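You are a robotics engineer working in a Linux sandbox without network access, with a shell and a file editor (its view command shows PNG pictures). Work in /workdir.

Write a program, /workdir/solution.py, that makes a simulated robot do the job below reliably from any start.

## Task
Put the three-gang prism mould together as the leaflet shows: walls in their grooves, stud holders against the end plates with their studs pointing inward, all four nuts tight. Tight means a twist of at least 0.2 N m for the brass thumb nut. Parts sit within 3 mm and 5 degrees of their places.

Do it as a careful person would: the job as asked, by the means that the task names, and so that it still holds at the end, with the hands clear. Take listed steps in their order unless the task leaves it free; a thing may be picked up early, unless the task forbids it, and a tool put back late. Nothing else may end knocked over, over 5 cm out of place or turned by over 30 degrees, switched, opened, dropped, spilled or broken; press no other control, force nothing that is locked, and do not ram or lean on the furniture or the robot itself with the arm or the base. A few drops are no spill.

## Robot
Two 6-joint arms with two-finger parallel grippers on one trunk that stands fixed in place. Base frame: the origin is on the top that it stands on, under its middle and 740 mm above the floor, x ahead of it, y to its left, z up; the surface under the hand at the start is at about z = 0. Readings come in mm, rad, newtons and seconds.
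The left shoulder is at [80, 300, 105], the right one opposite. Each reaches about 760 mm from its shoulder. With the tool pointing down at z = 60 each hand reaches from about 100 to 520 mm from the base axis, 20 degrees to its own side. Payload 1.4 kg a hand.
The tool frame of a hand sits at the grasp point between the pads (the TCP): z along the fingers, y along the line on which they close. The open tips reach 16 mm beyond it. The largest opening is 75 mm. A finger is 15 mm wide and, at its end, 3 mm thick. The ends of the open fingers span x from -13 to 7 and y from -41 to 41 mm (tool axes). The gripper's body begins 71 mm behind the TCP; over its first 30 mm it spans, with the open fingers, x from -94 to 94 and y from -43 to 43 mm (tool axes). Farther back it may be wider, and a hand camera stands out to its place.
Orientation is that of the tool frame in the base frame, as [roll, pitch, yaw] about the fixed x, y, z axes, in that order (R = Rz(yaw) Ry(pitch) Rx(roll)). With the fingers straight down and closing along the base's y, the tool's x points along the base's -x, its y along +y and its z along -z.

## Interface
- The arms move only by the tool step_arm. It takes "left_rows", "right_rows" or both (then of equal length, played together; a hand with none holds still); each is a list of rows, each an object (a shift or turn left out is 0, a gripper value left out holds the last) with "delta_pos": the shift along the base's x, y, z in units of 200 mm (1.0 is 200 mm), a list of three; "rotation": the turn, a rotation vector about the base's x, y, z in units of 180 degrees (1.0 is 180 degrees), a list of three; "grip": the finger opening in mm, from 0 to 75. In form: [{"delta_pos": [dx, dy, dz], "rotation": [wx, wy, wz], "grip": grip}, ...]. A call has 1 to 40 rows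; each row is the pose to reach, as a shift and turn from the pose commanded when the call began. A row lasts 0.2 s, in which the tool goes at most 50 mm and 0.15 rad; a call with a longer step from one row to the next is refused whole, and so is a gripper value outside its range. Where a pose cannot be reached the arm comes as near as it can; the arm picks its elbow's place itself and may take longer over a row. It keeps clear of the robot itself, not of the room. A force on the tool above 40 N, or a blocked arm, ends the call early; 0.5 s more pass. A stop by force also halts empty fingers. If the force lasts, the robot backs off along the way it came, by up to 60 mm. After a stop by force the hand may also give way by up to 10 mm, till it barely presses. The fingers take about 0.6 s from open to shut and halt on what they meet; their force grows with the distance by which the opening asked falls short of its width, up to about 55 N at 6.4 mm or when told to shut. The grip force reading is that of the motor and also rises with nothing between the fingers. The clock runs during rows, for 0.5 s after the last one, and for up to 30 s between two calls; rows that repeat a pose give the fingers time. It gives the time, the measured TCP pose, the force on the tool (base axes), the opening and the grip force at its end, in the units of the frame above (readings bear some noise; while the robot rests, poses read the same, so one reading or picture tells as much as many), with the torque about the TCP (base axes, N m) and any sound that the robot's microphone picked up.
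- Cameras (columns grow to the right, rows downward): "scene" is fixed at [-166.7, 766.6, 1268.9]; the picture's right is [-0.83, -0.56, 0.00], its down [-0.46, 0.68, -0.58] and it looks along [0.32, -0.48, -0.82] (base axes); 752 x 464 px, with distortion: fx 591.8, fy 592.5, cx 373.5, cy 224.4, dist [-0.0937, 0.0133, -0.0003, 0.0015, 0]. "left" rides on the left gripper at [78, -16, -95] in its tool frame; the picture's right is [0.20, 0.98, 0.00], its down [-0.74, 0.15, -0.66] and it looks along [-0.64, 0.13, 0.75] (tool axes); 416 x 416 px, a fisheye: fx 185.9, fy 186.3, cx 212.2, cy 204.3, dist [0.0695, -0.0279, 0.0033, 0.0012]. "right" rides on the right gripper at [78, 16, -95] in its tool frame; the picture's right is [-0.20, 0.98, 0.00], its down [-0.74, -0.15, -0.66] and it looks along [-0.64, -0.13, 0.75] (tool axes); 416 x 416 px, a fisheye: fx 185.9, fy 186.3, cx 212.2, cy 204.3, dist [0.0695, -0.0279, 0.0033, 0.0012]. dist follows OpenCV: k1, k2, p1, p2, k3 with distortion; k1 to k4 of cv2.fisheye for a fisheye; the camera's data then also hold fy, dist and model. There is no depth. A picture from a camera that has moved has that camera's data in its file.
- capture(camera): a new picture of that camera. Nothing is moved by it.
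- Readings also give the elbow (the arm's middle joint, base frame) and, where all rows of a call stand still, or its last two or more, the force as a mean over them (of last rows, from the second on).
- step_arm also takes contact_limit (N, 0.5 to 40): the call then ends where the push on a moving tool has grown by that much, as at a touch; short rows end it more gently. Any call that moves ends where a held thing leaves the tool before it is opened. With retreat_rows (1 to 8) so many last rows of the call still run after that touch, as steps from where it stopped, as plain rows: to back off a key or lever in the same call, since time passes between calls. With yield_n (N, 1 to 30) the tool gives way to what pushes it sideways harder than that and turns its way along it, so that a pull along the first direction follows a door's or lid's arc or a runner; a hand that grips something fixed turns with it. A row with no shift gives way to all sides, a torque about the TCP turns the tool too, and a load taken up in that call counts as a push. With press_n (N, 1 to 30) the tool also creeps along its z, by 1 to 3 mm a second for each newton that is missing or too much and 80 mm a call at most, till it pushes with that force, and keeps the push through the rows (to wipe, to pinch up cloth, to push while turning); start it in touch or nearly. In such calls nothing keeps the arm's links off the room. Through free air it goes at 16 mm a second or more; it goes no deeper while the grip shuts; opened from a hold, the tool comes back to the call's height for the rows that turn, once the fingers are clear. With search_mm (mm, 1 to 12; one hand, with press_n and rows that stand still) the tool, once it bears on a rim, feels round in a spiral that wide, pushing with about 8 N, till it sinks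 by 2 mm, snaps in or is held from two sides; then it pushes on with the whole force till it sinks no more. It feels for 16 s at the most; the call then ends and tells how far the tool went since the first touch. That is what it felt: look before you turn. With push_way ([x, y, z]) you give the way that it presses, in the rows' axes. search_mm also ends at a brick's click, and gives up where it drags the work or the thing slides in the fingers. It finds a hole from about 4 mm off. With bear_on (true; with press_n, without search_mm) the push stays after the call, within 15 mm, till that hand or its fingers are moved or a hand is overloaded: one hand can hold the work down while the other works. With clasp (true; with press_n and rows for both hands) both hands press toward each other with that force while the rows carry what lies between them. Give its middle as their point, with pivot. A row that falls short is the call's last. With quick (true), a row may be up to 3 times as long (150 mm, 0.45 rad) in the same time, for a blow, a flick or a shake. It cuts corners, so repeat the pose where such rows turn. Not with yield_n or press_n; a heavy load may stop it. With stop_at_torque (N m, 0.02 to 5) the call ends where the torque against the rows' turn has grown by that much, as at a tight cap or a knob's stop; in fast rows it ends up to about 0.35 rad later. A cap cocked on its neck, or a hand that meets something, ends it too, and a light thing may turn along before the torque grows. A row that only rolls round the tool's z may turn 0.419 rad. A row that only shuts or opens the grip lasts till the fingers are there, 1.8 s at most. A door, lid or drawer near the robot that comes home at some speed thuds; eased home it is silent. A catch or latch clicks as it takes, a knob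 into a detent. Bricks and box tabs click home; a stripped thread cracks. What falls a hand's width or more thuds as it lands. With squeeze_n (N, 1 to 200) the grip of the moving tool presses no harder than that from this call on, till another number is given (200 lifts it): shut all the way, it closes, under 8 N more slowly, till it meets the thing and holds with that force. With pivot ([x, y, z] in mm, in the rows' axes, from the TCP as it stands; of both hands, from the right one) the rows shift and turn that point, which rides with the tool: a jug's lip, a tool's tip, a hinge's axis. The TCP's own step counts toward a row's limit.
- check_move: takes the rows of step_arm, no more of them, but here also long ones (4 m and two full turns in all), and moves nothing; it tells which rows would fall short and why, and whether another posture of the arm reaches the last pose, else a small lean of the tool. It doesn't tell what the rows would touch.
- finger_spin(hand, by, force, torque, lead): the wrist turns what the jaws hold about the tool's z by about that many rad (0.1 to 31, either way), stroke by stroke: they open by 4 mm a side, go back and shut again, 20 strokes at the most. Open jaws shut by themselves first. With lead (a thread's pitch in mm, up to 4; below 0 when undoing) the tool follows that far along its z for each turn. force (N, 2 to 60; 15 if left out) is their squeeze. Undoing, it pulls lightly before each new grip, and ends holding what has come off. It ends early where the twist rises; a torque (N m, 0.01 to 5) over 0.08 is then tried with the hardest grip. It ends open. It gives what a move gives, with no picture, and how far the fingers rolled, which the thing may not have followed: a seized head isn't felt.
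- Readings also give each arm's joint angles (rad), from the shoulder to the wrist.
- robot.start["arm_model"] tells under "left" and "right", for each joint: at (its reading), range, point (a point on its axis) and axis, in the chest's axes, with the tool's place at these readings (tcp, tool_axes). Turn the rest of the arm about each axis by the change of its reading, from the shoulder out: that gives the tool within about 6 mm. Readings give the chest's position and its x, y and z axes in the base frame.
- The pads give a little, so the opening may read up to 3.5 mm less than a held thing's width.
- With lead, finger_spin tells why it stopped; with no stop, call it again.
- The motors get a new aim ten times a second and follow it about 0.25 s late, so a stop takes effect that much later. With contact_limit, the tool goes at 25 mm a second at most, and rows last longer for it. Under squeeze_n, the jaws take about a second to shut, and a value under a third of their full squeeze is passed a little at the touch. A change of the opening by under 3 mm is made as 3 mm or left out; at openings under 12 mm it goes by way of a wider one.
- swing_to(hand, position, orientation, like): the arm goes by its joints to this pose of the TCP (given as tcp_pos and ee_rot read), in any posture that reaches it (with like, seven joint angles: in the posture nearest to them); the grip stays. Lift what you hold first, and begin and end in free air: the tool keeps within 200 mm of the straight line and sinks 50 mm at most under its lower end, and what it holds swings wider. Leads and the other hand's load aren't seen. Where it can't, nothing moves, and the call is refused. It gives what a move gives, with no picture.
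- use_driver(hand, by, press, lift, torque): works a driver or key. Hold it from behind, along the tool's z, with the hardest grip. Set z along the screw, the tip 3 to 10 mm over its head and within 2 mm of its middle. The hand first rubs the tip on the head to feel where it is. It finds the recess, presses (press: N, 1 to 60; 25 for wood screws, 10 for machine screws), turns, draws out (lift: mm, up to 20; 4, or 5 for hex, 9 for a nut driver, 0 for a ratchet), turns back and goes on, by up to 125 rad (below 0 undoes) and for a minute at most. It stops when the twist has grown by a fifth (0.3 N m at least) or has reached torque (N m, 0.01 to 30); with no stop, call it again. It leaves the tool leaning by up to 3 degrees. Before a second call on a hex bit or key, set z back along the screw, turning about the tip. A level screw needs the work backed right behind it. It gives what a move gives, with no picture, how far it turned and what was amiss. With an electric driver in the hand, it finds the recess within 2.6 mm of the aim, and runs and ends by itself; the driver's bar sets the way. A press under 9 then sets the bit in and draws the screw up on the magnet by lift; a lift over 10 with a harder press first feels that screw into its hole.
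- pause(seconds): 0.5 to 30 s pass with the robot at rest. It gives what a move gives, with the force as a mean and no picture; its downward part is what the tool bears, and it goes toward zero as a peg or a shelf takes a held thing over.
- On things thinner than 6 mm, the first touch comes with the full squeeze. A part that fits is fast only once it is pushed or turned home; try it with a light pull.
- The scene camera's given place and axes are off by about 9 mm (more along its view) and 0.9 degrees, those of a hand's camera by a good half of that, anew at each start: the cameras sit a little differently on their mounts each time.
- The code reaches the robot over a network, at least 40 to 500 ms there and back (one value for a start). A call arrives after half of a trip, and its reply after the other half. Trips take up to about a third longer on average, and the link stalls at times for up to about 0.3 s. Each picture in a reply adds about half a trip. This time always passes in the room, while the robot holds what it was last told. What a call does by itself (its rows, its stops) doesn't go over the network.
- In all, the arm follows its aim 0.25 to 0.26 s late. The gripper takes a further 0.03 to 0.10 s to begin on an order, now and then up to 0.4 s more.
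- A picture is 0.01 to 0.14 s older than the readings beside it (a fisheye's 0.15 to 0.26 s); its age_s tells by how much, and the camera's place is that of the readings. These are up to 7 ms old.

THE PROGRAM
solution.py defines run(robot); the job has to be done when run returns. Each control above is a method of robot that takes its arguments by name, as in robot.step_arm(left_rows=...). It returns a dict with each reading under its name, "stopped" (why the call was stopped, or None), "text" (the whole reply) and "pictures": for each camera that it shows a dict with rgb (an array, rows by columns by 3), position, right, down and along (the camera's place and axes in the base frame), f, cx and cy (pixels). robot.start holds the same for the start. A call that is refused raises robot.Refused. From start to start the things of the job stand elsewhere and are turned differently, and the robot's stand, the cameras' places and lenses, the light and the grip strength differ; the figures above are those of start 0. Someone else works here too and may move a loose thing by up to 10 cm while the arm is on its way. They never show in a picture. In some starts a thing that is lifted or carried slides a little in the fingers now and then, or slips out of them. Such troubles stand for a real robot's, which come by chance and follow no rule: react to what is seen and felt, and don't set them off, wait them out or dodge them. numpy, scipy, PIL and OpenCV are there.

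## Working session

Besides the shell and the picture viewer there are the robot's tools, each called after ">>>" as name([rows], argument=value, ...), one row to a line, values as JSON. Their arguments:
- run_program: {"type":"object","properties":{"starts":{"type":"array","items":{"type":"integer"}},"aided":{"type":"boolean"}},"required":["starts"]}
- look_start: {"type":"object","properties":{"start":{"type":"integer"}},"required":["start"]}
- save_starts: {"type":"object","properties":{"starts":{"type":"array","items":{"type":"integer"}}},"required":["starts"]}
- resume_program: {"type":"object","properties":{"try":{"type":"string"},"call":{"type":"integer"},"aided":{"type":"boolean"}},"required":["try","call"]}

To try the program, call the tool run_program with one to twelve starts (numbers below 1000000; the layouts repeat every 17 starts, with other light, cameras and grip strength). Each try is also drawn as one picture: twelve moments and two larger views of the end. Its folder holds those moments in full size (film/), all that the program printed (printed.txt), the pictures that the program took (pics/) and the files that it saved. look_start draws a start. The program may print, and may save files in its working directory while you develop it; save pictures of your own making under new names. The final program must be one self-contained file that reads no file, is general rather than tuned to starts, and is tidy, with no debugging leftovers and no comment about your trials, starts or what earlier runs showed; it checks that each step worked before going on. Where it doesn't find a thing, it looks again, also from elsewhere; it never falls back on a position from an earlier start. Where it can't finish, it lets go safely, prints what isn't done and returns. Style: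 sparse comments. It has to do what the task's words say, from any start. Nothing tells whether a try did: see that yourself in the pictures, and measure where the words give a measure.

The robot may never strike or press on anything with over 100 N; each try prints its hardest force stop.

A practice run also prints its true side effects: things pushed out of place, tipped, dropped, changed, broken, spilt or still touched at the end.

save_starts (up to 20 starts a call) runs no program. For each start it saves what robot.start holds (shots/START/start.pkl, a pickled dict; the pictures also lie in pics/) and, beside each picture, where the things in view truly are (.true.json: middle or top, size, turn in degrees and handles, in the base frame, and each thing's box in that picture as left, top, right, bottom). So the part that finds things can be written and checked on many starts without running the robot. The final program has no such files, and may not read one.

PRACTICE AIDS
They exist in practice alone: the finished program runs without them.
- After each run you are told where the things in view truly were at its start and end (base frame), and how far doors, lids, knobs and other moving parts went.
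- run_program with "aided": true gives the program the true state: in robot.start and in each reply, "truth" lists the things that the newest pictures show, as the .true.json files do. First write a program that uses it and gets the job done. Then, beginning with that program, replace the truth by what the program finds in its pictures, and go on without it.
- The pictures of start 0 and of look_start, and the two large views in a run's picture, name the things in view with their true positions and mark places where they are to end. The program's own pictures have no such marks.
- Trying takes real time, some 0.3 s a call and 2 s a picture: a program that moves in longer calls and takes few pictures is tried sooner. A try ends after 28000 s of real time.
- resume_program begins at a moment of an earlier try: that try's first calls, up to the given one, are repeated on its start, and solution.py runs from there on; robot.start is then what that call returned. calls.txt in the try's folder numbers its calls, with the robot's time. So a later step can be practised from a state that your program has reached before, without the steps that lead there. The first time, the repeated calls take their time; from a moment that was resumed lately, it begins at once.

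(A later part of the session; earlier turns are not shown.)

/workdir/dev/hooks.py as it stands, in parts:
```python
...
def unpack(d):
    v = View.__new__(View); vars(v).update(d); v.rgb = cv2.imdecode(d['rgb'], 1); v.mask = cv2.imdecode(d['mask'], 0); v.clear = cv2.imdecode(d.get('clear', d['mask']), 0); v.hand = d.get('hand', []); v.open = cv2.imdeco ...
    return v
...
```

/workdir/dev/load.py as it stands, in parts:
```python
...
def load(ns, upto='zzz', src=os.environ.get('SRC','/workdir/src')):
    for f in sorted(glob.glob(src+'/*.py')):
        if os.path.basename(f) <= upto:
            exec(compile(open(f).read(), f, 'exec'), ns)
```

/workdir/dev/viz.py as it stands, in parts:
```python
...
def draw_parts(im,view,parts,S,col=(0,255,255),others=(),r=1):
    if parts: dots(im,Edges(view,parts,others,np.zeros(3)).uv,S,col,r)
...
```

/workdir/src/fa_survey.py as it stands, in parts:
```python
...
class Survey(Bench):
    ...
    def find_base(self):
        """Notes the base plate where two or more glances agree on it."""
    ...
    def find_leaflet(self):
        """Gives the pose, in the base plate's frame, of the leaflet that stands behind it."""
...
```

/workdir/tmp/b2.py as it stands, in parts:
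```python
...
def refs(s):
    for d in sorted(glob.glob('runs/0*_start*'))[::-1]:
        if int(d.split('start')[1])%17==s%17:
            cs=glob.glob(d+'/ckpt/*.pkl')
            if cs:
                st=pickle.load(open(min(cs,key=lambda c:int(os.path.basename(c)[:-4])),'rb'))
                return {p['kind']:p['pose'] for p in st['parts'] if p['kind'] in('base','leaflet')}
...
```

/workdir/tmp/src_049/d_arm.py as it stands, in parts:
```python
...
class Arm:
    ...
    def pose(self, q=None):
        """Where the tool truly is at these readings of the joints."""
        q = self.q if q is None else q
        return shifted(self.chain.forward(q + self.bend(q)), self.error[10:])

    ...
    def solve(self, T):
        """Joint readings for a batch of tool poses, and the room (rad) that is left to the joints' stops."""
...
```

```bash
cd /workdir; cat src/h_job.py
```

```text
# ---------------------------------------------------------------- the job

# Torques at the hand (N m); both leave a margin over the nuts' 0.2 N m for the friction of the joints.
TIGHT, FIRM = 0.45, 0.35
# A holder as it is first let go in its bay, in the frame of its seat.
LOOSE_HOLDER = frame((0, 13.5, 0))


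class Stuck(Exception):
    """The job cannot go on."""


class Job(Handler):
    def place(self, arm, goal, grasp):
        """Puts the held part into its seat, given in the base plate's frame."""
        part = arm.part
        if part.kind == "nut":
            self.start_thread(arm, goal)
            return
        base, d = self.insert(arm, goal)
        if part.kind == "holder":
            self.draw_home(arm, part, grasp, self.stand(arm, goal, base, d))
        else:
            self.let_go(arm, self.base.pose @ goal, goal)
            self.inspect(arm, part, base)

    def inspect(self, arm, part, base):
        """Checks by a look that a part that has been let go lies in its seat."""
        view = self.look(arm)
        base = self.sight_mould(arm, view, base, without=part)
        T, others = base @ part.seat, [(p.shape, base @ inv(self.base.pose) @ p.pose) for p in self.mould() if p is not part]
        fit = Fit([view], [(part.shape, T)], prior(1, 0.5), apply(T, middle_of(part.kind)), others)
        show("inspect", view, fit)  # dbg
        log("INSPECT", part.kind, fit.nudge[:3], fit.nudge[3:] / DEG, fit.support, fit.seen)  # dbg
        if fit.seen > 20 and fit.support < 0.55 or np.linalg.norm(fit.nudge[:3]) > 5:
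            self.lose(part)
            raise Trouble("the %s does not lie in its seat" % KINDS[part.kind].name)

    def audit(self):
        """Looks down on the mould: whether it has been moved, how things lie that fell into it, and which holders have left their places."""
        holders = [part for part in self.mould() if part.kind == "holder" and part.fast]
        marks = [(x, y, 40) for x in (-92, -50, 50, 92) for y in (-72, -30, 30, 72)]
        for attempt in range(5):
            arms = sorted(self.arms, key=lambda arm: np.linalg.norm(self.base.pose[:3, 3] - arm.chain.point[0]) + 100 * arm.parked)
            arm = next((arm for arm in arms if arm.part), arms[attempt % 2])
            view = self.overlook(arm, apply(self.base.pose, marks), (230, 330) if attempt % 3 else (160, 220))
            if not view:
                continue
            try:
                seen = self.sight_mould(arm, view, proof=0.6)
            except Trouble:
                continue
            view.pose = self.base.pose @ inv(seen) @ view.pose
            for part in [part for part in self.parts if self.sunk(part)]:
                self.review(view, apply(part.pose, middle_of(part.kind)), part)
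            for holder in holders[:]:
                astray = self.astray(view, holder)
                if astray is not None:
                    holder.fast = not astray
                    holders.remove(holder)
            if not holders or arm.part or attempt > 2:
                return
        raise Trouble("the mould is not to be made out from above")

    # ------------------------------------------------------------ stud holders

    def astray(self, view, holder):
        """Whether a view from over the mould shows a holder fallen over or off its end plate; None if it does not tell."""
        T, others = self.base.pose @ holder.seat, self.scenery(holder)
        back = apply(T @ ON_STUD, [(x, y, z) for x in (-12, -6, 0, 6, 12) for y, z in ((2, 39.5), (-2, 39.5), (-4.5, 36), (-4.5, 32))])
        beyond = back + 60 * unit(back - view.pose[:3, 3])
        back = back[~hidden(beyond, view, [(BARE_HOLDER, T @ frame((0, 3, 0)))]) & view.shows(view.pixels(back), view.open)]
        fallen = share(view, "brass", back, others, None) if len(back) > 5 else None
        if fallen is None:
            return None
        fit = Fit([view], [(holder.shape, T)], np.kron(np.eye(2), T[:3, :3]) @ prior((0.5, 3, 0.3), (0, 0, 1)), T[:3, 3], others, seek=4)
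        show("holder", view, fit)  # dbg
        log("AUDIT", holder.seat[:2, 3], fallen, len(back), fit.nudge[:3] @ T[:3, :3], fit.support, fit.seen)  # dbg
        return fallen > 0.4 or fit.support > 0.6 and fit.nudge[:3] @ T[:3, 1] > 2.2

    def stand(self, arm, goal, base, d):
        """Lets go of a holder in its bay, far enough from the end plate for the finger between them to touch neither."""
        for _ in range(2):
            if abs(d[0]) < 2.5:
                break
            self.reach(arm, base @ shifted(goal, Z * (d[2] + 1)) @ inv(arm.held), tries=2)
            base, d = self.offset(arm, goal, base, 0.5)
        log("STAND", d[:3], d[3:] / DEG, d[:3] @ goal[:3, 1])  # dbg
        self.let_go(arm, self.base.pose @ goal, goal @ inv(LOOSE_HOLDER), 10 + np.clip(d[:3] @ goal[:3, 1], -3, 2), 20)
        return base

    def backing(self, holder):
        """The width of a holder with its end plate, or of the clamp bar that lies over both."""
        return 30 if self.occupant("bar", seats("bar")[int(holder.seat[0, 3] < 0)]) else 22

    def pinch(self, arm, holder, aims, openings):
        """Grips a holder with its end plate, slowly, as a jolt would topple its neighbours, and notes whether they met."""
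        width = self.backing(holder)
        arm.play(aims, width + np.array(openings), squeeze_n=200)
        arm.grip(width + np.array([6, 3, 0, -3, -6]))
        log("PINCH", arm.width, arm.force)  # dbg
        show("pinched", self.look(arm))  # dbg
        if -2 < arm.width - width < 0.8:
            holder.pose, holder.fast = self.base.pose @ holder.seat, True
        arm.grip(max(arm.width, width) + 14)
        self.lift(arm, 42)

    def draw_home(self, arm, holder, grasp, base):
        """Draws a holder that stands in its bay against the end plate."""
        tool = holder.seat @ frame((0, 3 - self.backing(holder) / 2, -2.5)) @ grasp
        self.reach(arm, shifted(base @ tool, 42 * Z), tries=1)
        arm.grip(68)
        base = self.sight_mould(arm, self.look(arm), base)
        self.reach(arm, base @ tool, within=1.5)
        self.pinch(arm, holder, [arm.aim] * 6, (30, 24, 18, 15, 12, 9))

    def set_up(self, holder):
        """Raises a holder that may have fallen over, with a finger that follows the arc of its upper edge, and draws it home."""
        width, (sweeps, costs) = self.backing(holder), bay_grasps(19)
        start, middle = [holder.seat @ frame((0, y, 0)) @ sweeps for y in (37 - width, 3 - width / 2)]
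        costs = costs + [hold_costs(arm, self.base.pose @ [start, middle], self.obstacles(holder), 52, 75).sum(0) for arm in self.arms]
        a, g = np.unravel_index(np.argmin(costs + self.setbacks * self.rng.random(costs.shape)), costs.shape)
        log("SET UP", holder.seat[:2, 3], costs.min(1))  # dbg
        if costs[a, g] == np.inf or self.setbacks > 3:
            self.lose(holder)
            raise Trouble("a stud holder cannot be set against its end plate")
        arm, start, middle = self.arms[a], start[g], middle[g]
        arm.grip(75)
        self.travel(arm, arm.hover(shifted(self.base.pose @ start, 54 * Z), 6))
        base = self.sight_mould(arm, self.look(arm), without=holder)
        self.reach(arm, shifted(base @ start, 36 * Z), tries=2)
        base = self.sight_mould(arm, self.look(arm), base, without=holder)
        self.reach(arm, base @ start, 50)
        self.reach(arm, shifted(base @ middle, 2 * Z), 25, tries=2)
        openings = np.arange(72 - width, 8, -3)
        path = np.array([arm.posture(shifted(base @ middle, Z * rise)) for rise in np.sqrt(39 ** 2 - (openings / 2) ** 2) - 28])
        self.pinch(arm, holder, arm.aim_for(path) + 0.9 * arm.drag(path) * np.sign(path[-1] - path[0]), openings)
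        if not holder.fast:
            raise Trouble("a stud holder does not sit against its end plate")

    # ------------------------------------------------------------ nuts

    def arc(self, arm, nut, tool, axis, span):
        """Commands that screw the tool clockwise about an upright axis, as far as there is room, and the lead that friction asks for."""
        turns = np.linspace(0, span, int(span / 0.36) + 2)
        tools = np.array([shifted(turned(tool, axis, -Z * turn), -Z * turn / (2 * np.pi)) for turn in turns])
        path, room = arm.solve(tools)
        free = (room > 0.06) & (room_for(hand_balls(arm.name, 26), tools, self.obstacles(nut, *self.mould())) > 0)
        path = path[:max(2, np.argmin(np.r_[free[1:], False]) + 1)]
        return path, 0.8 * FRICTION * np.sign(np.gradient(path, axis=0))

    def start_thread(self, arm, seat):
        """Sets the held nut on its stud and turns it until a light pull shows that the thread has caught."""
        nut, depth = arm.part, KINDS["nut"].depth
        for attempt in range(4):
            base, d = self.line_up(arm, seat, depth)
            self.wiggle(arm, 2.5, 2)
            base, d = self.offset(arm, seat, base)
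            log("RESULT nut", attempt, d[:3], d[3:] / DEG)  # dbg
            if np.linalg.norm(d[:2]) < 3 and d[2] < depth + 1 + attempt and np.abs(d[3:5]).max() < 5 * DEG:
                path, lead = self.arc(arm, nut, shifted(arm.pose(), -1.3 * Z), apply(arm.pose() @ arm.held, middle_of("nut")), 3.1)
                arm.play(np.vstack([path + lead, path[-1]]), quick=True)
                low, rest = arm.pose()[2, 3], arm.aim
                up = arm.solve(shifted(arm.pose(), 6 * Z))[0]
                arm.play([up + FRICTION * np.sign(up - arm.q)] * 2)
                log("PULL", arm.pose()[2, 3] - low, arm.force, len(path))  # dbg
                if arm.pose()[2, 3] - low < 3:
                    arm.play([rest] * 2)
                    self.let_go(arm, self.base.pose @ seat, seat, 16)
                    return
            self.lift(arm, 18, 50)
        raise Trouble("a thumb nut does not catch its thread")

    def nut_height(self, arm, nut, base):
        """The base plate as the arm sees it, and how far a nut on its stud is over the clamp bar."""
        view = self.look(arm)
        base = self.sight_mould(arm, view, base, without=nut)
        T = shifted(base @ nut.seat, 3 * Z)
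        fit = Fit([view], [(nut.shape, T)], prior((0.3, 0.3, 3), 0), T[:3, 3], seek=4)
        show("nut", view, fit)  # dbg
        log("nut height", fit.nudge[:3] + (0, 0, 3), fit.support, fit.seen)  # dbg
        if fit.support < 0.45:
            self.lose(nut)
            raise Trouble("a thumb nut is not on its stud")
        return base, fit.nudge[2] + 3

    def twist(self, arm, axis):
        """The torque (N m) that the hand meets about an upright axis."""
        return arm.reply[arm.name + "_torque"][2] + np.cross(arm.pose()[:3, 3] - axis, arm.force)[2] / 1000

    def snug(self, arm, axis):
        """Turns a nut in small steps with a hard grip; True if it takes the wanted torque."""
        arm.grip(0)
        tool, aim, angle, twists = arm.pose(), arm.aim - arm.q, 0.0, [0.0]
        while angle < 0.5 and twists[-1] < TIGHT:
            angle += 0.04 + 0.06 * ramp(twists[-1], 0.35, 0.1)
            arm.play([arm.solve(turned(tool, axis, -Z * angle))[0] + aim] * 2)
            twists.append(self.twist(arm, axis))
        log("SNUG", angle, np.array(twists), gap(tool, arm.pose())[5], arm.force, arm.width, arm.reply[arm.name + "_grasp_force"])  # dbg
        return max(twists) > FIRM and sorted(twists)[-2] > 0.7 * FIRM

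    def tighten(self, nut, down=False):
        """Runs a nut down stroke by stroke, unless it is down, and makes it tight."""
        K = KINDS["nut"]
        spans, starts = self.strokes(nut, nut.pose)
        worth = np.where(spans < 0.5, -np.inf, spans - K.costs + self.setbacks * self.rng.random(spans.shape))
        a, g = np.unravel_index(np.argmax(worth), spans.shape)
        arm, span, tool = self.arms[a], spans[a, g], inv(self.base.pose) @ starts[a, g] @ K.grasps[g]
        log("TIGHTEN", arm.name, span, K.grasps[g][:3, 2])  # dbg
        if span < 0.5:
            raise Trouble("a thumb nut is out of reach")
        arm.grip(44, 20)
        self.travel(arm, arm.hover(shifted(self.base.pose @ tool, 28 * Z), 8))
        base, height = self.nut_height(arm, nut, None)
        for stroke in range(int(60 / span) + 4):
            if stroke % 5 == 0 or down:
                self.reach(arm, shifted(base @ tool, Z * max(height, 0)), tries=2)
                base, height = self.nut_height(arm, nut, base)
            axis, start = (base @ nut.seat)[:3, 3], shifted(base @ tool, Z * max(height, 0))
            if down and height < 2.5:
                self.reach(arm, start, tries=2)
                nut.fast = self.snug(arm, axis)
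                arm.grip(44, 20)
                if nut.fast:
                    self.lift(arm, 36)
                    return
                self.reach(arm, start, 200, tries=1)
            path, lead = self.arc(arm, nut, start, axis, span)
            arm.play(arm.aim, 0)
            if not 22 < arm.width < 27:
                raise Trouble("the fingers missed a thumb nut")
            down = not arm.play(np.vstack([(path + lead)[1:], (path + lead)[-1]]), quick=True, stop_at_torque=0.15)
            log("STROKE", stroke, down, height, self.twist(arm, axis), arm.force, arm.width, len(path))  # dbg
            done = np.argmin(np.abs(path - arm.q).sum(1))
            arm.play(np.vstack([arm.aim, arm.aim, (path - lead)[done::-1]]), 44, quick=True)
            height -= span / (2 * np.pi) * done / (len(path) - 1)
        raise Trouble("a thumb nut does not get tight")

    # ------------------------------------------------------------ the order of work, and what is done about troubles

    def occupant(self, kind, seat):
        return next((p for p in self.parts if p.kind == kind and p.seat is not None and
                     np.linalg.norm(apply(p.seat, middle_of(kind)) - apply(seat, middle_of(kind))) < 5), None)

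    def filled(self, kind, seat):
        part = self.occupant(kind, seat)
        return part is not None and (part.fast or kind not in ("holder", "nut"))

    def carry(self, part, arm, g, goal, final):
        K = KINDS[part.kind]
        goal = inv(self.base.pose) @ goal if final else goal
        self.pick(arm, part, K.grasps[g], K.widths[g])
        if arm.part and final:
            self.place(arm, goal, K.grasps[g])
        elif arm.part:
            self.set_down(arm, goal)

    def advance(self, kind, seat, down=False):
        """Makes one move towards filling a seat."""
        part = self.occupant(kind, seat)
        if part:
            return self.tighten(part, down) if kind == "nut" else self.set_up(part)
        seat = seat @ LOOSE_HOLDER if kind == "holder" else seat
        for attempt in range(3):
            if attempt:
                self.parts, self.ghosts = [p for p in self.parts if p.kind not in KINDS or p.seat is not None], []
                self.survey([])
            if any(self.sunk(p) for p in self.parts if p.kind == kind):
                self.audit()
            move = self.plan(kind, seat)
            tow = not move and self.plan_tow(kind)
            if move or tow:
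                break
        else:
            raise Stuck("there is no %s in sight that can be brought to its place" % KINDS[kind].name)
        if tow:
            self.tow(*tow)
        else:
            self.carry(*move)
        if self.hints:
            self.search()

    def rise(self, arm):
        """Lifts a hand out of wherever it is, and leaves behind a part that is held fast there."""
        if arm.part and arm.width < 3:
            arm.part.pose = arm.pose() @ arm.held
            self.lose(arm.part)
            arm.take(None, None)
        if not arm.part and arm.opening < arm.width - 3:
            arm.grip(arm.width + 10)
        if arm.part:
            part, start = arm.part, arm.pose()
            T = inv(self.base.pose) @ start @ arm.held
            seat = min(seats(part.kind), key=lambda seat: np.linalg.norm((seat - T)[:3, 3]))
            if part.kind == "nut" and np.linalg.norm((seat - T)[:2, 3]) < 8 and T[2, 3] < STUD_TOP + 3:
                self.let_go(arm, self.base.pose @ seat, seat, 16)
            else:
                self.lift(arm, 15, 30)
                if arm.pose()[2, 3] < start[2, 3] + 4:
                    self.reach(arm, start, tries=1)
                    self.let_go(arm, start @ arm.held)
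                    self.lose(part)
        low = apply(arm.pose(), self.balls(arm)[:, :3])[:, 2].min()
        self.lift(arm, max((85 if self.floor(arm.pose()[None, :2, 3])[0] >= PLATE else 55) - low, 5), 50)

    def put_away(self, arm):
        """Stands down what a hand holds."""
        rests, grasp = np.array([np.eye(4), *LYING.get(arm.part.kind, ())]), inv(arm.held)
        unders = np.maximum(2 - room_for(hand_balls(arm.name, arm.width + 10), rests @ grasp, []), 0)
        rest, under = rests[np.argmin(unders)], unders.min()
        spot = self.best_spot(arm.part, rest, [(0, arm, shifted(grasp, under * rest[2, :3]), arm.width + 10)])[1]
        if spot is None:
            raise Trouble("there is no place to put the %s down" % KINDS[arm.part.kind].name)
        self.set_down(arm, spot)

    def clear_hands(self):
        """Gets both hands clear and empty, with a look at the mould if one of them was near it."""
        for arm in [arm for arm in self.arms if not arm.parked]:
            near = np.linalg.norm((arm.pose() - self.base.pose)[:2, 3]) < 200
            self.rise(arm)
            if near and self.upset:
                self.upset = False
                self.audit()
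            if arm.part:
                self.put_away(arm)

    def persist(self, step, done, tries):
        """Repeats a step until it is done, getting clear after each trouble."""
        trouble, self.setbacks = Trouble("a step does not come to an end"), 0
        for _ in range(tries):
            if done():
                return
            try:
                if self.upset and self.top:
                    self.clear_hands()
                    if self.hints:
                        self.search()
                self.upset = False
                step()
            except Trouble as caught:
                trouble, self.upset, self.setbacks = caught, True, self.setbacks + 1
                log("TROUBLE", caught)  # dbg
            checkpoint(self) if self.top else 0  # dbg
        if not done():
            raise Stuck(trouble)

    def prepare(self):
        self.fold_up()
        self.get_bearings()
        self.survey(self.views[:])

    def fill(self, kind):
        for seat in seats(kind):
            self.persist(lambda: self.advance(kind, seat), lambda: self.filled(kind, seat), 12)

    def check_holders(self):
        """Looks the holders over and sets them right, until all are seen in their places."""
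        for _ in range(4):
            looks = []
            self.persist(lambda: looks.append(self.audit()), lambda: looks, 3)
            if all(self.filled("holder", seat) for seat in seats("holder")):
                return
            self.fill("holder")

    def assemble(self):
        for kind in KINDS:
            self.fill(kind)
            if kind in ("holder", "bar"):
                self.check_holders()
        # Drawing down one end of a bar may ease the nut at its other end.
        for seat in seats("nut")[::2]:
            self.occupant("nut", seat).fast = False
            self.persist(lambda: self.advance("nut", seat, True), lambda: self.filled("nut", seat), 6)
        self.check_holders()

    def withdraw(self):
        """Leaves both hands empty and clear of the work."""
        for _ in range(3):
            try:
                if self.top:
                    self.clear_hands()
                for arm in sorted(self.arms, key=lambda arm: arm.parked):
                    self.park(arm)
                return
            except Trouble:
                continue
        for arm in self.arms:
            if arm.part:
                for _ in range(2):
                    arm.press([arm.aim] * 30, 3)
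                self.let_go(arm, arm.pose() @ arm.held)

    def work(self):
        try:
            self.persist(self.prepare, lambda: self.top and not self.unseen, 3)
            self.assemble()
        except Stuck as reason:
            print("The mould is not finished: %s." % reason)
            for kind in KINDS:
                count = sum(not self.filled(kind, seat) for seat in seats(kind))
                if count:
                    print("Not in place%s: %d x %s" % (" and tight" * (kind == "nut"), count, KINDS[kind].name))
        else:
            print("The mould is put together and its four nuts are tight.")
        try:
            self.withdraw()
        except Trouble as trouble:
            print("The hands are not clear: %s." % trouble)


def run(robot):
    Job(robot).work()
```

```bash
cd /workdir; cat > tmp/b5.py <<'E'
exec(open('/workdir/tmp/b2.py').read().split("if __name__")[0])
class Rb: start = pickle.load(open('/workdir/shots/0/start.pkl', 'rb')); Refused = Exception
globals()['log'] = lambda *a: 0
ims=[]
for s in map(int,sys.argv[1:]):
    d=pickle.load(open('runs/050_start%s/boot.pkl'%s,'rb')); R=refs(s); b=Job(Rb()); t=time.process_time()
    gl=[]
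    for v in d['views']:
        if v['name']=='scene' or v['pitch']==0: continue
        arm=b.arms[v['name']=='right']; view=unpack(v['view']); arm.mount=inv(v['tool'])@view.pose
        gl.append((arm,view,arm.solve(v['tool'])[0]))
    b.glances=lambda: gl
    b.find_base(); L=b.find_leaflet()
    row=[]
    for view in b.views[:2]:
        im=up(view.rgb,2); draw_parts(im,view,[(SHAPES['base'],b.base.pose),(SHAPES['leaflet'],b.base.pose@L)],2)
        row.append(im)
    ims.append(np.hstack(row))
cv2.imwrite('tmp/b5.jpg',np.vstack(ims))
E
python3 tmp/b5.py 77 82; sed -n 100,135p src/cc_hunt.py
```

```text
        view, rng = self.view, self.rng
        chance = self.colour * fresh
        chance = (chance / (cv2.blur(self.colour, (31, 31)) + 0.05) if self.size < 100 else chance).ravel().astype(float)
        if chance.sum() < 5:
            return np.zeros((0, 6))
        v, u = np.unravel_index(rng.choice(len(chance), count, p=chance / chance.sum()), fresh.shape)
        states = np.zeros((count, 6))
        states[:, 3] = rng.uniform(-np.pi, np.pi, count)
        states[:, [2, 4, 5]] = rng.normal(size=(count, 3)) * wobble
        states[:, 5] += rng.choice(RESTS[self.kind][:rests], count) * DEG
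        rays, eye = view.rays(np.c_[u, v]) @ view.pose[:3, :3].T, view.pose[:3, 3]
        under = lambda z: (eye + rays * ((z - eye[2]) / np.minimum(rays[:, 2], -0.01))[:, None])[:, :2]
        states[:, :2] = under(20)
        height = tinted(self.kind, self.poses(states))[np.arange(count), rng.integers(0, 24, count), 2]
        states[:, :2] = under(height if self.size < 100 else apply(self.poses(states), self.middle)[:, 2])
        if self.kind == "leaflet":
            states[:, 3] = np.arctan2(states[:, 1], states[:, 0]) - np.pi / 2 + rng.normal(0, 0.3, count)
        ahead, aside = (220, 330) if self.kind == "base" else (420, 400) if self.kind == "leaflet" else (600, 800)
        return states[(rays[:, 2] < -0.1) & (np.abs(states[:, 0] - 360) < ahead) & (np.abs(states[:, 1]) < aside)]

    def best(self, states, scores, count, apart):
        """The best states, no two of them alike."""
        order = np.argsort(-scores)[:12 * count]
        marks = apply(self.poses(states[order]), [self.middle, self.middle + self.size * X, self.middle + self.size * Z / 3])
        free, kept = np.ones(len(order), bool), []
        while free.any() and len(kept) < count:
            i = np.argmax(free)
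            kept.append(order[i])
            free &= np.linalg.norm(marks - marks[i], axis=-1).max(1) > apart
        return states[kept], scores[kept]

    def run(self, fresh, rests=1, wobble=(0, 0, 0), count=2500):
        """Likely poses with their scores, in the first so many rests, give or take a wobble in lift, pitch and roll."""
        states = self.seeds(count, fresh, rests, wobble)
        if not len(states):
            return []
```

View /workdir/tmp/b5.jpg

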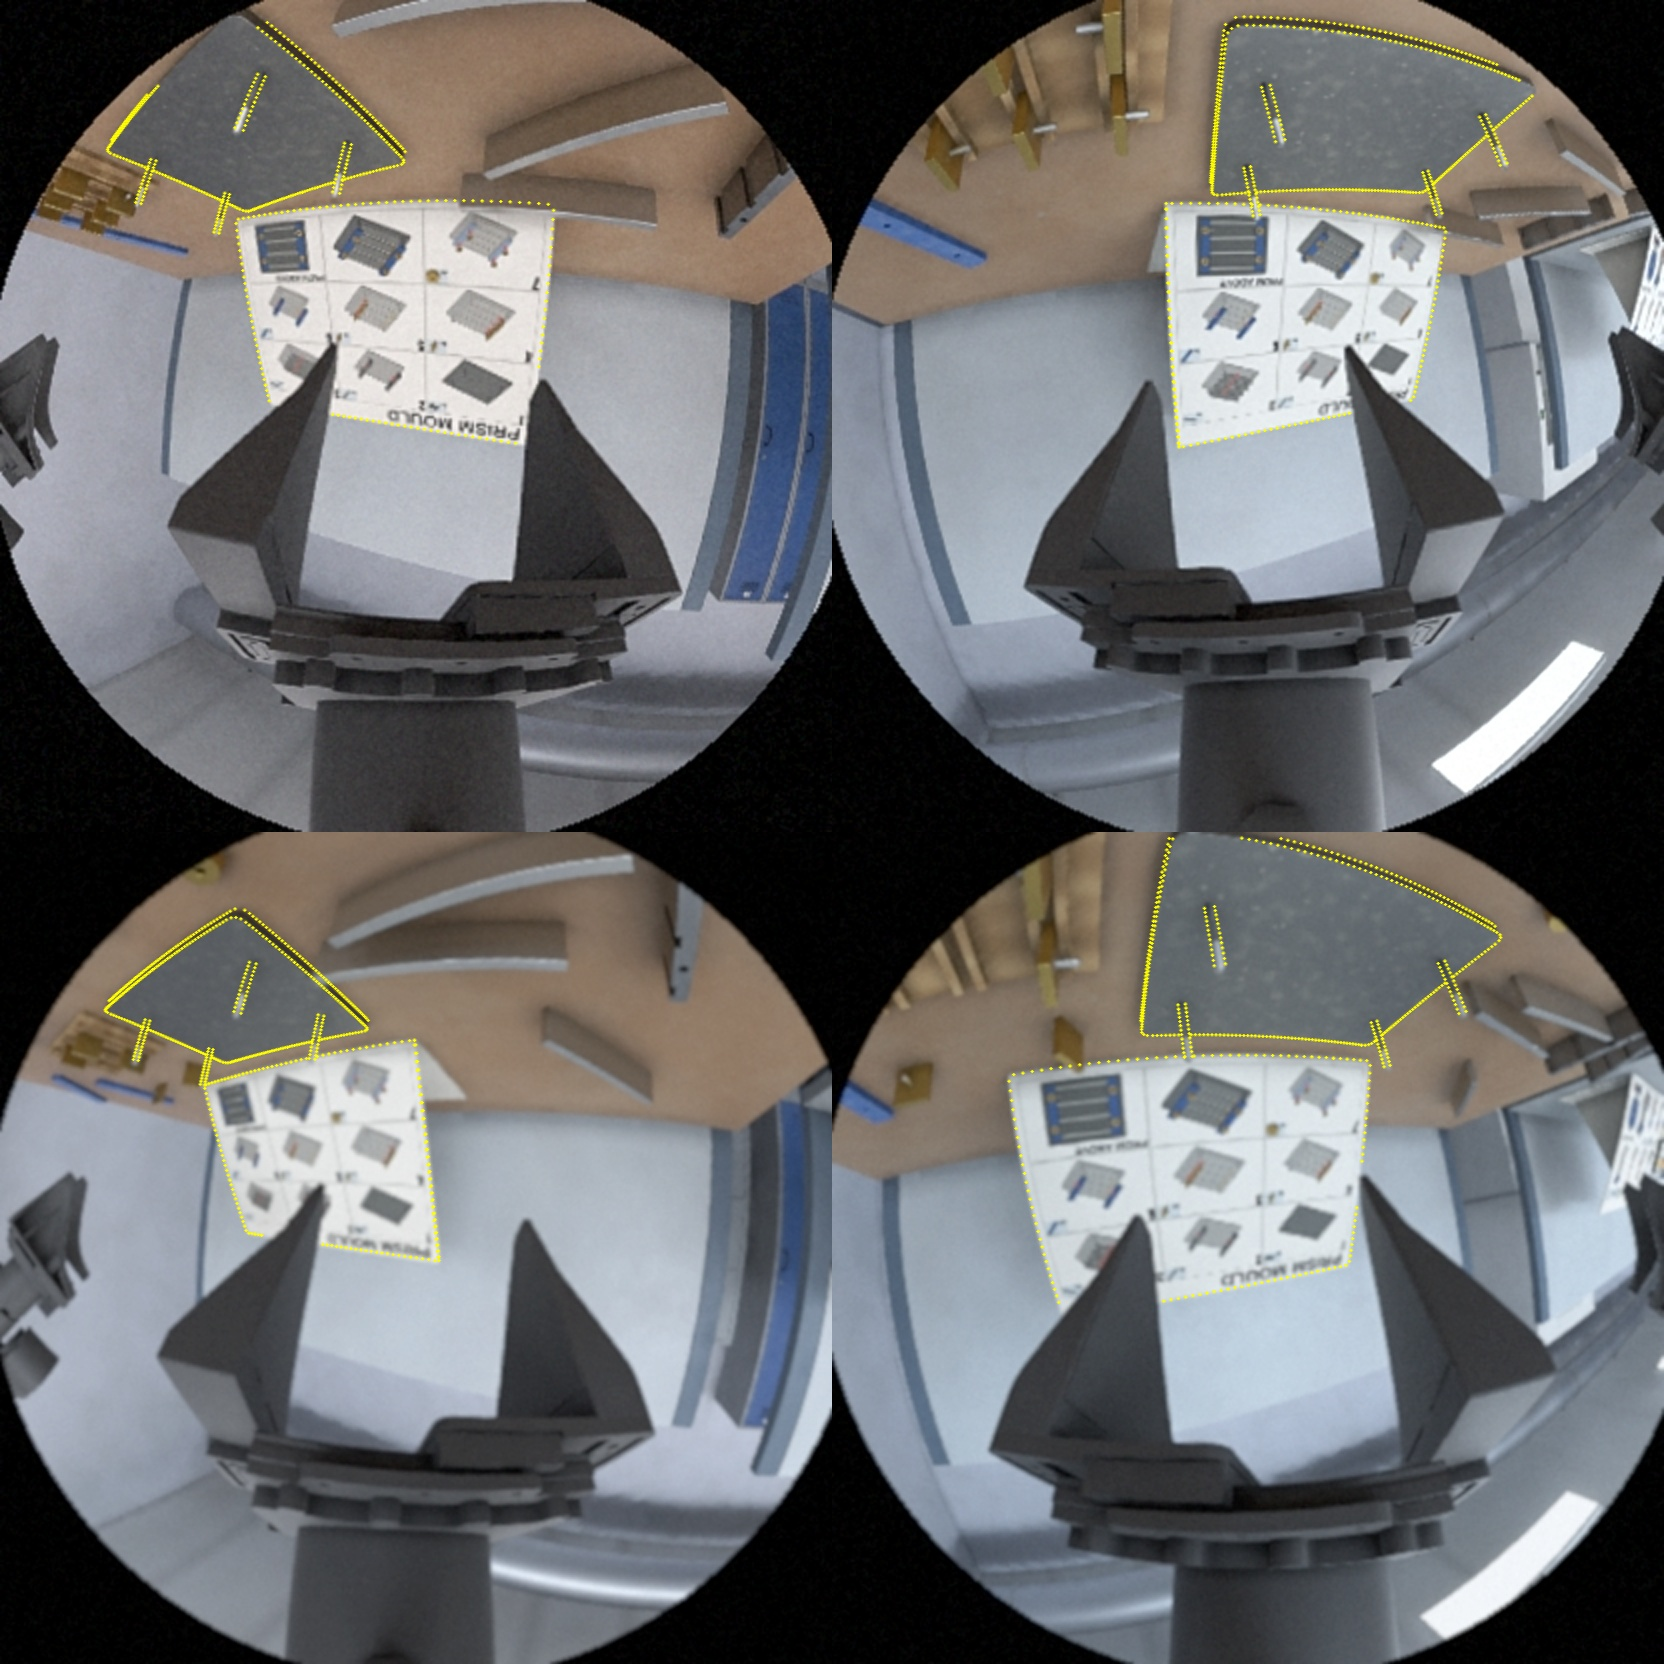

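```bash
cd /workdir; cat src/c_view.py; grep -n "scene\|fisheye\|\.look()" src/*.py
```

```text
# ---------------------------------------------------------------- pictures and edge fitting

def sample(image, uv):
    flat = uv.reshape(-1, 2).astype(np.float32)
    pad = -len(flat) % 512
    grid = np.concatenate([flat, np.zeros((pad, 2), np.float32)]).reshape(-1, 512, 2)
    values = cv2.remap(image, grid, None, cv2.INTER_LINEAR, borderMode=cv2.BORDER_REPLICATE)
    return values.reshape((-1,) + image.shape[2:])[:len(flat)].reshape(uv.shape[:-1] + image.shape[2:])


class View:
    """A picture with its lens, its pose and a mask of the pixels that show the room."""

    def __init__(self, picture):
        self.rgb = np.asarray(picture["rgb"])
        self.fisheye = picture.get("model") == "fisheye"
        self.focal = np.array([picture["f"], picture.get("fy", picture["f"])])
        self.centre = np.array([picture["cx"], picture["cy"]])
        self.dist = np.array(picture.get("dist", np.zeros(5)), float)
        u, _, vt = np.linalg.svd(np.stack([picture["right"], picture["down"], picture["along"]], 1))
        self.pose = frame(picture["position"], u @ vt)
        h, w = self.rgb.shape[:2]
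        self.mask = np.zeros((h, w), np.uint8)
        self.mask[3:-3, 3:-3] = 1
        if self.fisheye:
            v, u = np.mgrid[:h, :w]
            self.mask &= np.hypot(u - self.centre[0], v - self.centre[1]) < 1.13 * self.focal[0]
        self.clear, self.open, self.hand = self.mask, self.mask, []

    def project(self, P):
        """Pixels of points given in the camera's frame."""
        x, y, z, k = P[..., 0], P[..., 1], P[..., 2], self.dist
        if self.fisheye:
            r = np.hypot(x, y) + 1e-9
            angle = np.minimum(np.arctan2(r, z), 1.6)
            t = angle * angle
            scale = angle * (1 + t * (k[0] + t * (k[1] + t * (k[2] + t * k[3])))) / r
            return np.stack([x * scale, y * scale], -1) * self.focal + self.centre
        a, b = np.clip(x / np.maximum(z, 1), -1.2, 1.2), np.clip(y / np.maximum(z, 1), -1.2, 1.2)
        t = a * a + b * b
        scale = 1 + t * (k[0] + t * (k[1] + t * k[4]))
        return np.stack([a * scale + 2 * k[2] * a * b + k[3] * (t + 2 * a * a),
                         b * scale + 2 * k[3] * a * b + k[2] * (t + 2 * b * b)], -1) * self.focal + self.centre

    def pixels(self, points):
        return self.project(apply(inv(self.pose), points))

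    def rays(self, uv):
        """Unit directions, in the camera's frame, of pixels."""
        uv = np.asarray(uv, float)
        guess = (uv - self.centre) / self.focal
        for _ in range(8):
            r = np.linalg.norm(guess, axis=-1, keepdims=True) + 1e-9
            ray = np.concatenate([guess * np.sin(r) / r, np.cos(r)] if self.fisheye else [guess, np.ones_like(r)], -1)
            guess = guess + (uv - self.project(100 * ray)) / self.focal
        return unit(ray)

    def shows(self, uv, mask):
        h, w = mask.shape
        u, v = np.rint(uv[..., 0]).astype(int), np.rint(uv[..., 1]).astype(int)
        return mask[np.clip(v, 0, h - 1), np.clip(u, 0, w - 1)] > 0

    def sees(self, points):
        """Which points lie in the picture and not behind the hand."""
        P = apply(inv(self.pose), points)
        uv = self.project(P)
        seen = self.shows(uv, self.mask) & (P[:, 2] > 0)
        for planes in self.hand:
            doubt = np.flatnonzero(seen & ~self.shows(uv, self.clear))
            rate = P[doubt] @ planes[:, :3].T
            t = (1.2 - planes[:, 3]) / np.where(np.abs(rate) < 1e-9, 1e-9, rate)
            enter, leave = np.where(rate < 0, t, 0).max(1), np.where(rate < 0, 1, t).min(1)
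            seen[doubt] = enter > np.minimum(leave, 1)
        return seen

    @lru_cache(4)
    def image(self):
        return self.rgb.astype(np.float32)

    @cached_property
    def ridges(self):
        """Thinned edges as vectors at twice their angle."""
        image = cv2.GaussianBlur(self.image(), (0, 0), 0.8)
        gx, gy = [steps(cv2.Sobel(image, -1, dx, 1 - dx, scale=1 / 8), image) for dx in (1, 0)]
        xx, xy, yy = np.sum(gx * gx, -1), np.sum(gx * gy, -1), np.sum(gy * gy, -1)
        level = cv2.blur(image.mean(-1), (9, 9)) / 100 + 0.2
        strength, angle = np.sqrt(np.hypot(xx - yy, 2 * xy) / level), np.arctan2(2 * xy, xx - yy)
        grid = np.stack(np.meshgrid(*[np.arange(n, dtype=np.float32) for n in strength.shape[::-1]]), -1)
        across = np.stack([np.cos(angle / 2), np.sin(angle / 2)], -1)
        ridge = np.maximum(*[cv2.remap(strength, grid + s * across, None, cv2.INTER_LINEAR) for s in (-1, 1)]) <= strength
        return ((clearness(strength) * ridge * self.mask)[..., None] * np.stack([np.cos(angle), np.sin(angle)], -1)).astype(np.float16)

    @lru_cache(16)
    def field(self, blur):
        return cv2.GaussianBlur(self.ridges.astype(np.float32), (0, 0), blur) * (2.5 * blur)

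    @cached_property
    def tints(self):
        r, g, b = np.moveaxis(np.log(cv2.GaussianBlur(self.image(), (0, 0), 0.8) + 6), -1, 0)
        lit = self.mask > 0
        warm, yellow = r - b, g - 0.46 * r - 0.54 * b
        warm, yellow = warm - np.percentile(warm[lit], 15), yellow - np.median(yellow[lit])
        grey, top = ramp(warm, 0.48, 0.22) * ramp(warm, -0.4, -0.2), np.median(np.r_[warm[lit & (warm > 0.3)], 0.6])
        tints = dict(steel=grey, blue=ramp(warm, -0.2, -0.45), brass=ramp(yellow, 0.09, 0.2) * ramp(warm, 0.3, 0.5),
                     wood=ramp(warm - top, 0.03, 0.2), white=grey * ramp(g - np.median(g[lit]), 0.15, 0.45))
        return {material: np.rint(255 * tint).astype(np.uint8) for material, tint in tints.items()}

    @lru_cache(8)
    def colour(self, material):
        """From 0 to 1, how well each pixel shows this material."""
        return self.tints[material] / np.float32(255)

    def match(self, blur, uv, normal):
        """How well the picture shows edges with these normals at these pixels: about 1 on a clear edge."""
        found = sample(self.field(blur), uv)
        return np.minimum(found[..., 0] * (normal[..., 0] ** 2 - normal[..., 1] ** 2) + found[..., 1] * 2 * normal[..., 0] * normal[..., 1], 1)


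def steps(change, colour):
    """A change of colour, weighted so that a change of tint counts more than one of light."""
    light = change.mean(-1, keepdims=True)
    return np.concatenate([light, 1.15 * (change - light * colour / (colour.mean(-1, keepdims=True) + 5))], -1)


def clearness(strength):
    return strength ** 2 / (strength ** 2 + 4.0 ** 2)


class Edges:
    """The edges of some parts as a view should show them, and the steps in colour found across them."""
    STEP = 0.5

    def __init__(self, view, parts, others, pivot):
        eye = view.pose[:3, 3]
        columns = []
        for shape, T in parts:
            P, tangent, tags, weight = shape.edges_from(apply(inv(T), eye))
            columns.append((apply(T, P), tangent @ T[:3, :3].T, tags, weight))
        P, tangent, tags, weight = [np.concatenate(c) for c in zip(*columns)]
        keep = view.sees(P)
        for shape, T in list(parts) + list(others):
            if len(shape.boxes):
                keep[keep] = ~blocked(apply(inv(T), P[keep]), apply(inv(T), eye), shape.boxes)
        P, tangent, tags = P[keep], tangent[keep], tags[keep]
        uv = view.pixels(P)
        slope = np.stack([view.pixels(P + 0.01 * e) - uv for e in (X, Y, Z)], -1) / 0.01
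        along = np.einsum("nij,nj->ni", slope, tangent)
        stretch = np.linalg.norm(along, axis=1)
        along = unit(along)
        normal = along[:, ::-1] * (1, -1)
        self.view, self.points, self.tags, self.uv, self.normal, self.stretch = view, P, tags, uv, normal, stretch
        self.motion = np.concatenate([slope, np.cross((P - pivot)[:, None], slope)], -1)
        self.jacobian = np.einsum("ni,nij->nj", normal, self.motion)
        self.offsets = np.arange(-5, 5.01, self.STEP)
        if not len(P):
            self.strength = np.zeros((0, len(self.offsets)))
            self.weight = np.zeros(0)
            return
        line = uv[:, None] + self.offsets[:, None] * normal[:, None]
        spread = np.clip(stretch, 0.7, 1.5)[:, None, None] * along[:, None]
        spread[tags == "hole"] *= 0.5
        profile = sum(sample(view.image(), line + s * spread) for s in (-1, 0, 1)) / 3
        profile = cv2.GaussianBlur(profile, (7, 1), 1.0)
        change = steps(np.gradient(profile, self.STEP, axis=1), profile)
        level = np.sqrt(profile.mean(-1).mean(-1, keepdims=True) / 100 + 0.2)
        self.strength = np.linalg.norm(change, axis=-1) / level * view.shows(line, view.mask)
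        self.weight = weight[keep] * np.clip(stretch * 1.2, 0.05, 1) * self.apart()

    def apart(self):
        """Low for samples that run too close beside another edge to be told from it."""
        _, near = cKDTree(self.uv).query(self.uv, [k + 1 for k in range(min(14, len(self.uv)))])
        d = self.uv[near] - self.uv[:, None]
        across = np.abs(np.sum(d * self.normal[:, None], -1))
        beside = np.sum(d * d, -1) - across ** 2 < (2.2 * np.maximum(self.stretch, 0.5)[:, None]) ** 2
        beside &= (np.abs(np.sum(self.normal[near] * self.normal[:, None], -1)) > 0.8) & (across > 0.45)
        nearest = np.where(beside, across, 9).min(1)
        return np.clip((nearest - 1.5) / 2.5, 0.1, 1)

    def peaks(self, count=4):
        """Offsets and strengths of the strongest steps across each sample."""
        s = self.strength
        mid, left, right = s[:, 1:-1], s[:, :-2], s[:, 2:]
        height = np.where((mid >= left) & (mid > right) & (left > 0) & (right > 0), mid, 0)
        place = self.offsets[1:-1] + self.STEP * 0.5 * (left - right) / np.minimum(left - 2 * mid + right, -1e-6)
        best = np.argsort(-height, 1)[:, :count]
        return np.take_along_axis(place, best, 1), np.take_along_axis(height, best, 1)


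def search(edges, spread, rng):
    """Distinct nudges from a normal prior, best first, that lay the edges on those of their pictures."""
    n = spread.shape[1]
    total = sum(e.weight.sum() for e in edges)
    picks = [(e, rng.choice(len(e.uv), 1 + int(160 * e.weight.sum() / total), p=e.weight / e.weight.sum())) for e in edges if len(e.uv)]
    J = np.concatenate([e.jacobian[i] for e, i in picks]) @ spread
    metric = J.T @ J / len(J)

    def score(tries, blur):
        found = [e.view.match(blur, e.uv[i] + (tries @ (e.motion[i] @ spread).reshape(-1, n).T).reshape(len(tries), -1, 2), e.normal[i])
                 for e, i in picks]
        return np.concatenate(found, 1).mean(1) - 0.005 * np.sum(tries * tries, 1)

    size = np.sqrt(np.trace(metric))
    blurs = [b for b in (6.0, 3.5, 2.0) if b < size / 2.2] + [1.2, 1.2, 1.2]
    kept = rng.normal(size=(int(np.clip(150 * size, 400, 2500)), n)) * 1.2
    kept = kept[np.argsort(-score(kept, blurs[0]))[:40]]
    for blur, count in zip(blurs, np.geomspace(36, 12, len(blurs)).astype(int)):
        stride = np.linalg.cholesky(np.linalg.inv(metric * n / (1.3 * blur) ** 2 + 3 * np.eye(n)))
        tries = kept[:, None] + (rng.normal(size=(len(kept), 24, n)) * np.linspace(0, 1.5, 24)[:, None]) @ stride.T
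        scores = score(tries.reshape(-1, n), blur).reshape(len(kept), -1)
        kept = tries[np.arange(len(kept)), scores.argmax(1)][np.argsort(-scores.max(1))[:count]]
    distinct = []
    for u in kept:
        if all((u - v) @ metric @ (u - v) > 1.0 for v in distinct):
            distinct.append(u)
    return [spread @ u for u in distinct]


class Fit:
    """Moves parts as one body, within a prior given as a 6 x n square root of a covariance, onto a picture's edges."""

    def __init__(self, views, parts, spread, pivot, others=(), seek=3):
        self.pivot, self.spread = np.array(pivot, float), spread
        self.look = lambda: [Edges(v, [(s, self.moved(T)) for s, T in parts], others, self.pivot + self.nudge[:3]) for v in views]
        self.nudge = np.zeros(6)
        self.support = self.seen = 0.0
        self.merit = -1.0
        self.info = np.zeros((6, 6))
        self.edges = self.look()
        if sum(len(e.uv) for e in self.edges) < 8:
            return
        best = dict(vars(self))
        for self.nudge in search(self.edges, spread, np.random.default_rng(0))[:seek] if seek else [self.nudge]:
            if self.settle() and self.merit > best["merit"]:
                best = dict(vars(self))
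            if best["support"] > 0.9:
                break
        vars(self).update(best)

    def settle(self):
        for widths in ((1.6, 1.3, 1.1), (1.0, 0.8, 0.7)):
            self.edges = self.look()
            if sum(len(e.uv) for e in self.edges) < 8:
                return False
            self.refine(widths)
        return True

    def moved(self, T):
        centre = frame(self.pivot)
        return nudged(centre, self.nudge) @ inv(centre) @ T

    def refine(self, widths):
        edges = [e for e in self.edges if len(e.uv)]
        J = np.concatenate([e.jacobian for e in edges])
        weight = np.concatenate([e.weight for e in edges])
        place, height = [np.concatenate(c) for c in zip(*[e.peaks() for e in edges])]
        rows, step = np.arange(len(J)), np.zeros(6)
        A = J @ self.spread
        now = np.linalg.lstsq(self.spread, self.nudge, rcond=None)[0]
        for width in np.repeat(widths, 2):
            miss = place - (J @ step)[:, None]
            trust = clearness(height) / (1 + (miss / width) ** 2) ** 2
            best = np.argmax(trust * (0.5 + height / (height.max(1, keepdims=True) + 1e-6)), 1)
            w = weight * trust[rows, best] / 0.8 ** 2
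            u = np.linalg.solve(A.T @ (w[:, None] * A) + np.eye(len(now)), A.T @ (w * place[rows, best]) - now)
            step = self.spread @ u
        self.nudge = np.r_[self.nudge[:3] + step[:3], rotvec(rot(step[3:]) @ rot(self.nudge[3:]))]
        self.info = J.T @ (w[:, None] * J)
        self.miss = miss[rows, best]
        self.hit = (np.abs(self.miss) < 1.0) * np.clip(height[rows, best] / 2.0 - 0.5, 0, 1)
        self.tags = np.concatenate([e.tags for e in edges])
        self.points = np.concatenate([e.points for e in edges])
        self.weight = weight
        self.seen = weight.sum()
        self.support = weight @ self.hit / self.seen
        self.merit = weight @ (self.hit * clearness(height[rows, best]) * (1 - self.miss ** 2 / 2)) / self.seen - 0.005 * np.sum((now + u) ** 2)


def prior(shift, turn):
    """Independent standard deviations in mm and degrees, each one number or three."""
    sigma = np.r_[np.ones(3) * shift, np.ones(3) * turn * DEG]
    return np.diag(sigma)[:, sigma > 0]


def about(spread, pivot, other):
    """A prior about one pivot as one about another."""
    return np.vstack([spread[:3] + np.cross(spread[3:].T, np.subtract(other, pivot)).T, spread[3:]])


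def joined(*spreads):
    """The prior of the sum of independent nudges."""
    values, vectors = np.linalg.eigh(sum(s @ s.T for s in spreads))
    return (vectors * np.sqrt(np.maximum(values, 0)))[:, values > 1e-10]


def mask_hand(view, mount, opening):
    """Takes the hand's own fingers and body out of the view's mask, and notes how far off they are."""
    hulls = [finger_points(h, side, opening) for h in FINGER_HULLS for side in (-1, 1)] + [np.array(RAIL, float)]
    hulls.append(np.array([(x, y, z) for x in (-75, -12) for y in (-30, 30) for z in (-90, -200)], float))
    hidden = np.zeros_like(view.mask)
    for corners in hulls:
        corners = apply(inv(mount), corners)
        t = np.linspace(0, 1, 4)[:, None, None, None]
        uv = view.project((corners[:, None] * t + corners * (1 - t)).reshape(-1, 3))
        cv2.fillConvexPoly(hidden, cv2.convexHull(np.rint(uv).astype(np.int32)), 1)
        view.hand.append(ConvexHull(corners).equations)
    view.clear = view.mask & (1 - cv2.dilate(hidden, cv2.getStructuringElement(cv2.MORPH_ELLIPSE, (7, 7))))
src/c_view.py:18:        self.fisheye = picture.get("model") == "fisheye"
src/c_view.py:27:        if self.fisheye:
src/c_view.py:35:        if self.fisheye:
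src/c_view.py:56:            ray = np.concatenate([guess * np.sin(r) / r, np.cos(r)] if self.fisheye else [guess, np.ones_like(r)], -1)
src/c_view.py:230:        self.edges = self.look()
src/c_view.py:243:            self.edges = self.look()
src/f_bench.py:37:    def scenery(self, *skip):
src/f_bench.py:44:        """A picture from a hand's camera or the scene's, with a mask of what the robot leaves open."""
src/f_bench.py:45:        view = arm.look() if arm else View(self.robot.capture(camera="scene")["pictures"]["scene"])
src/f_bench.py:173:        fit = Fit([view], [(self.base.shape, self.base.pose)], spread, tool[:3, 3], self.scenery(self.base), seek=5)
src/fa_survey.py:136:        return self.covered(view, view.pose[None], points, view.open)[0] * ~hidden(points, view, self.scenery(*skip))
src/fa_survey.py:249:        results = [self.weigh(kind, T, self.best_views(kind, T, views), self.scenery())
src/fa_survey.py:261:            results = [self.weigh(k, pose, shown, self.scenery(), lean) + (k,) for k, pose in rivals(kind, T)]
src/fa_survey.py:267:                doubtful.append((min(merit, self.weigh(kind, self.rested(kind, T), shown, self.scenery(), lean)[0]), kind, T))
src/fa_survey.py:330:            results = [self.weigh(k, T, [view], self.scenery(part), lean) for k, T in looks]
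src/g_handle.py:55:            fit = Fit([view], [(part.shape, last)], widen * spread, apply(last, middle_of(part.kind)), self.scenery(part), seek=4)
src/g_handle.py:146:        others = self.scenery(*mould)
src/h_job.py:71:        T, others = self.base.pose @ holder.seat, self.scenery(holder)
```

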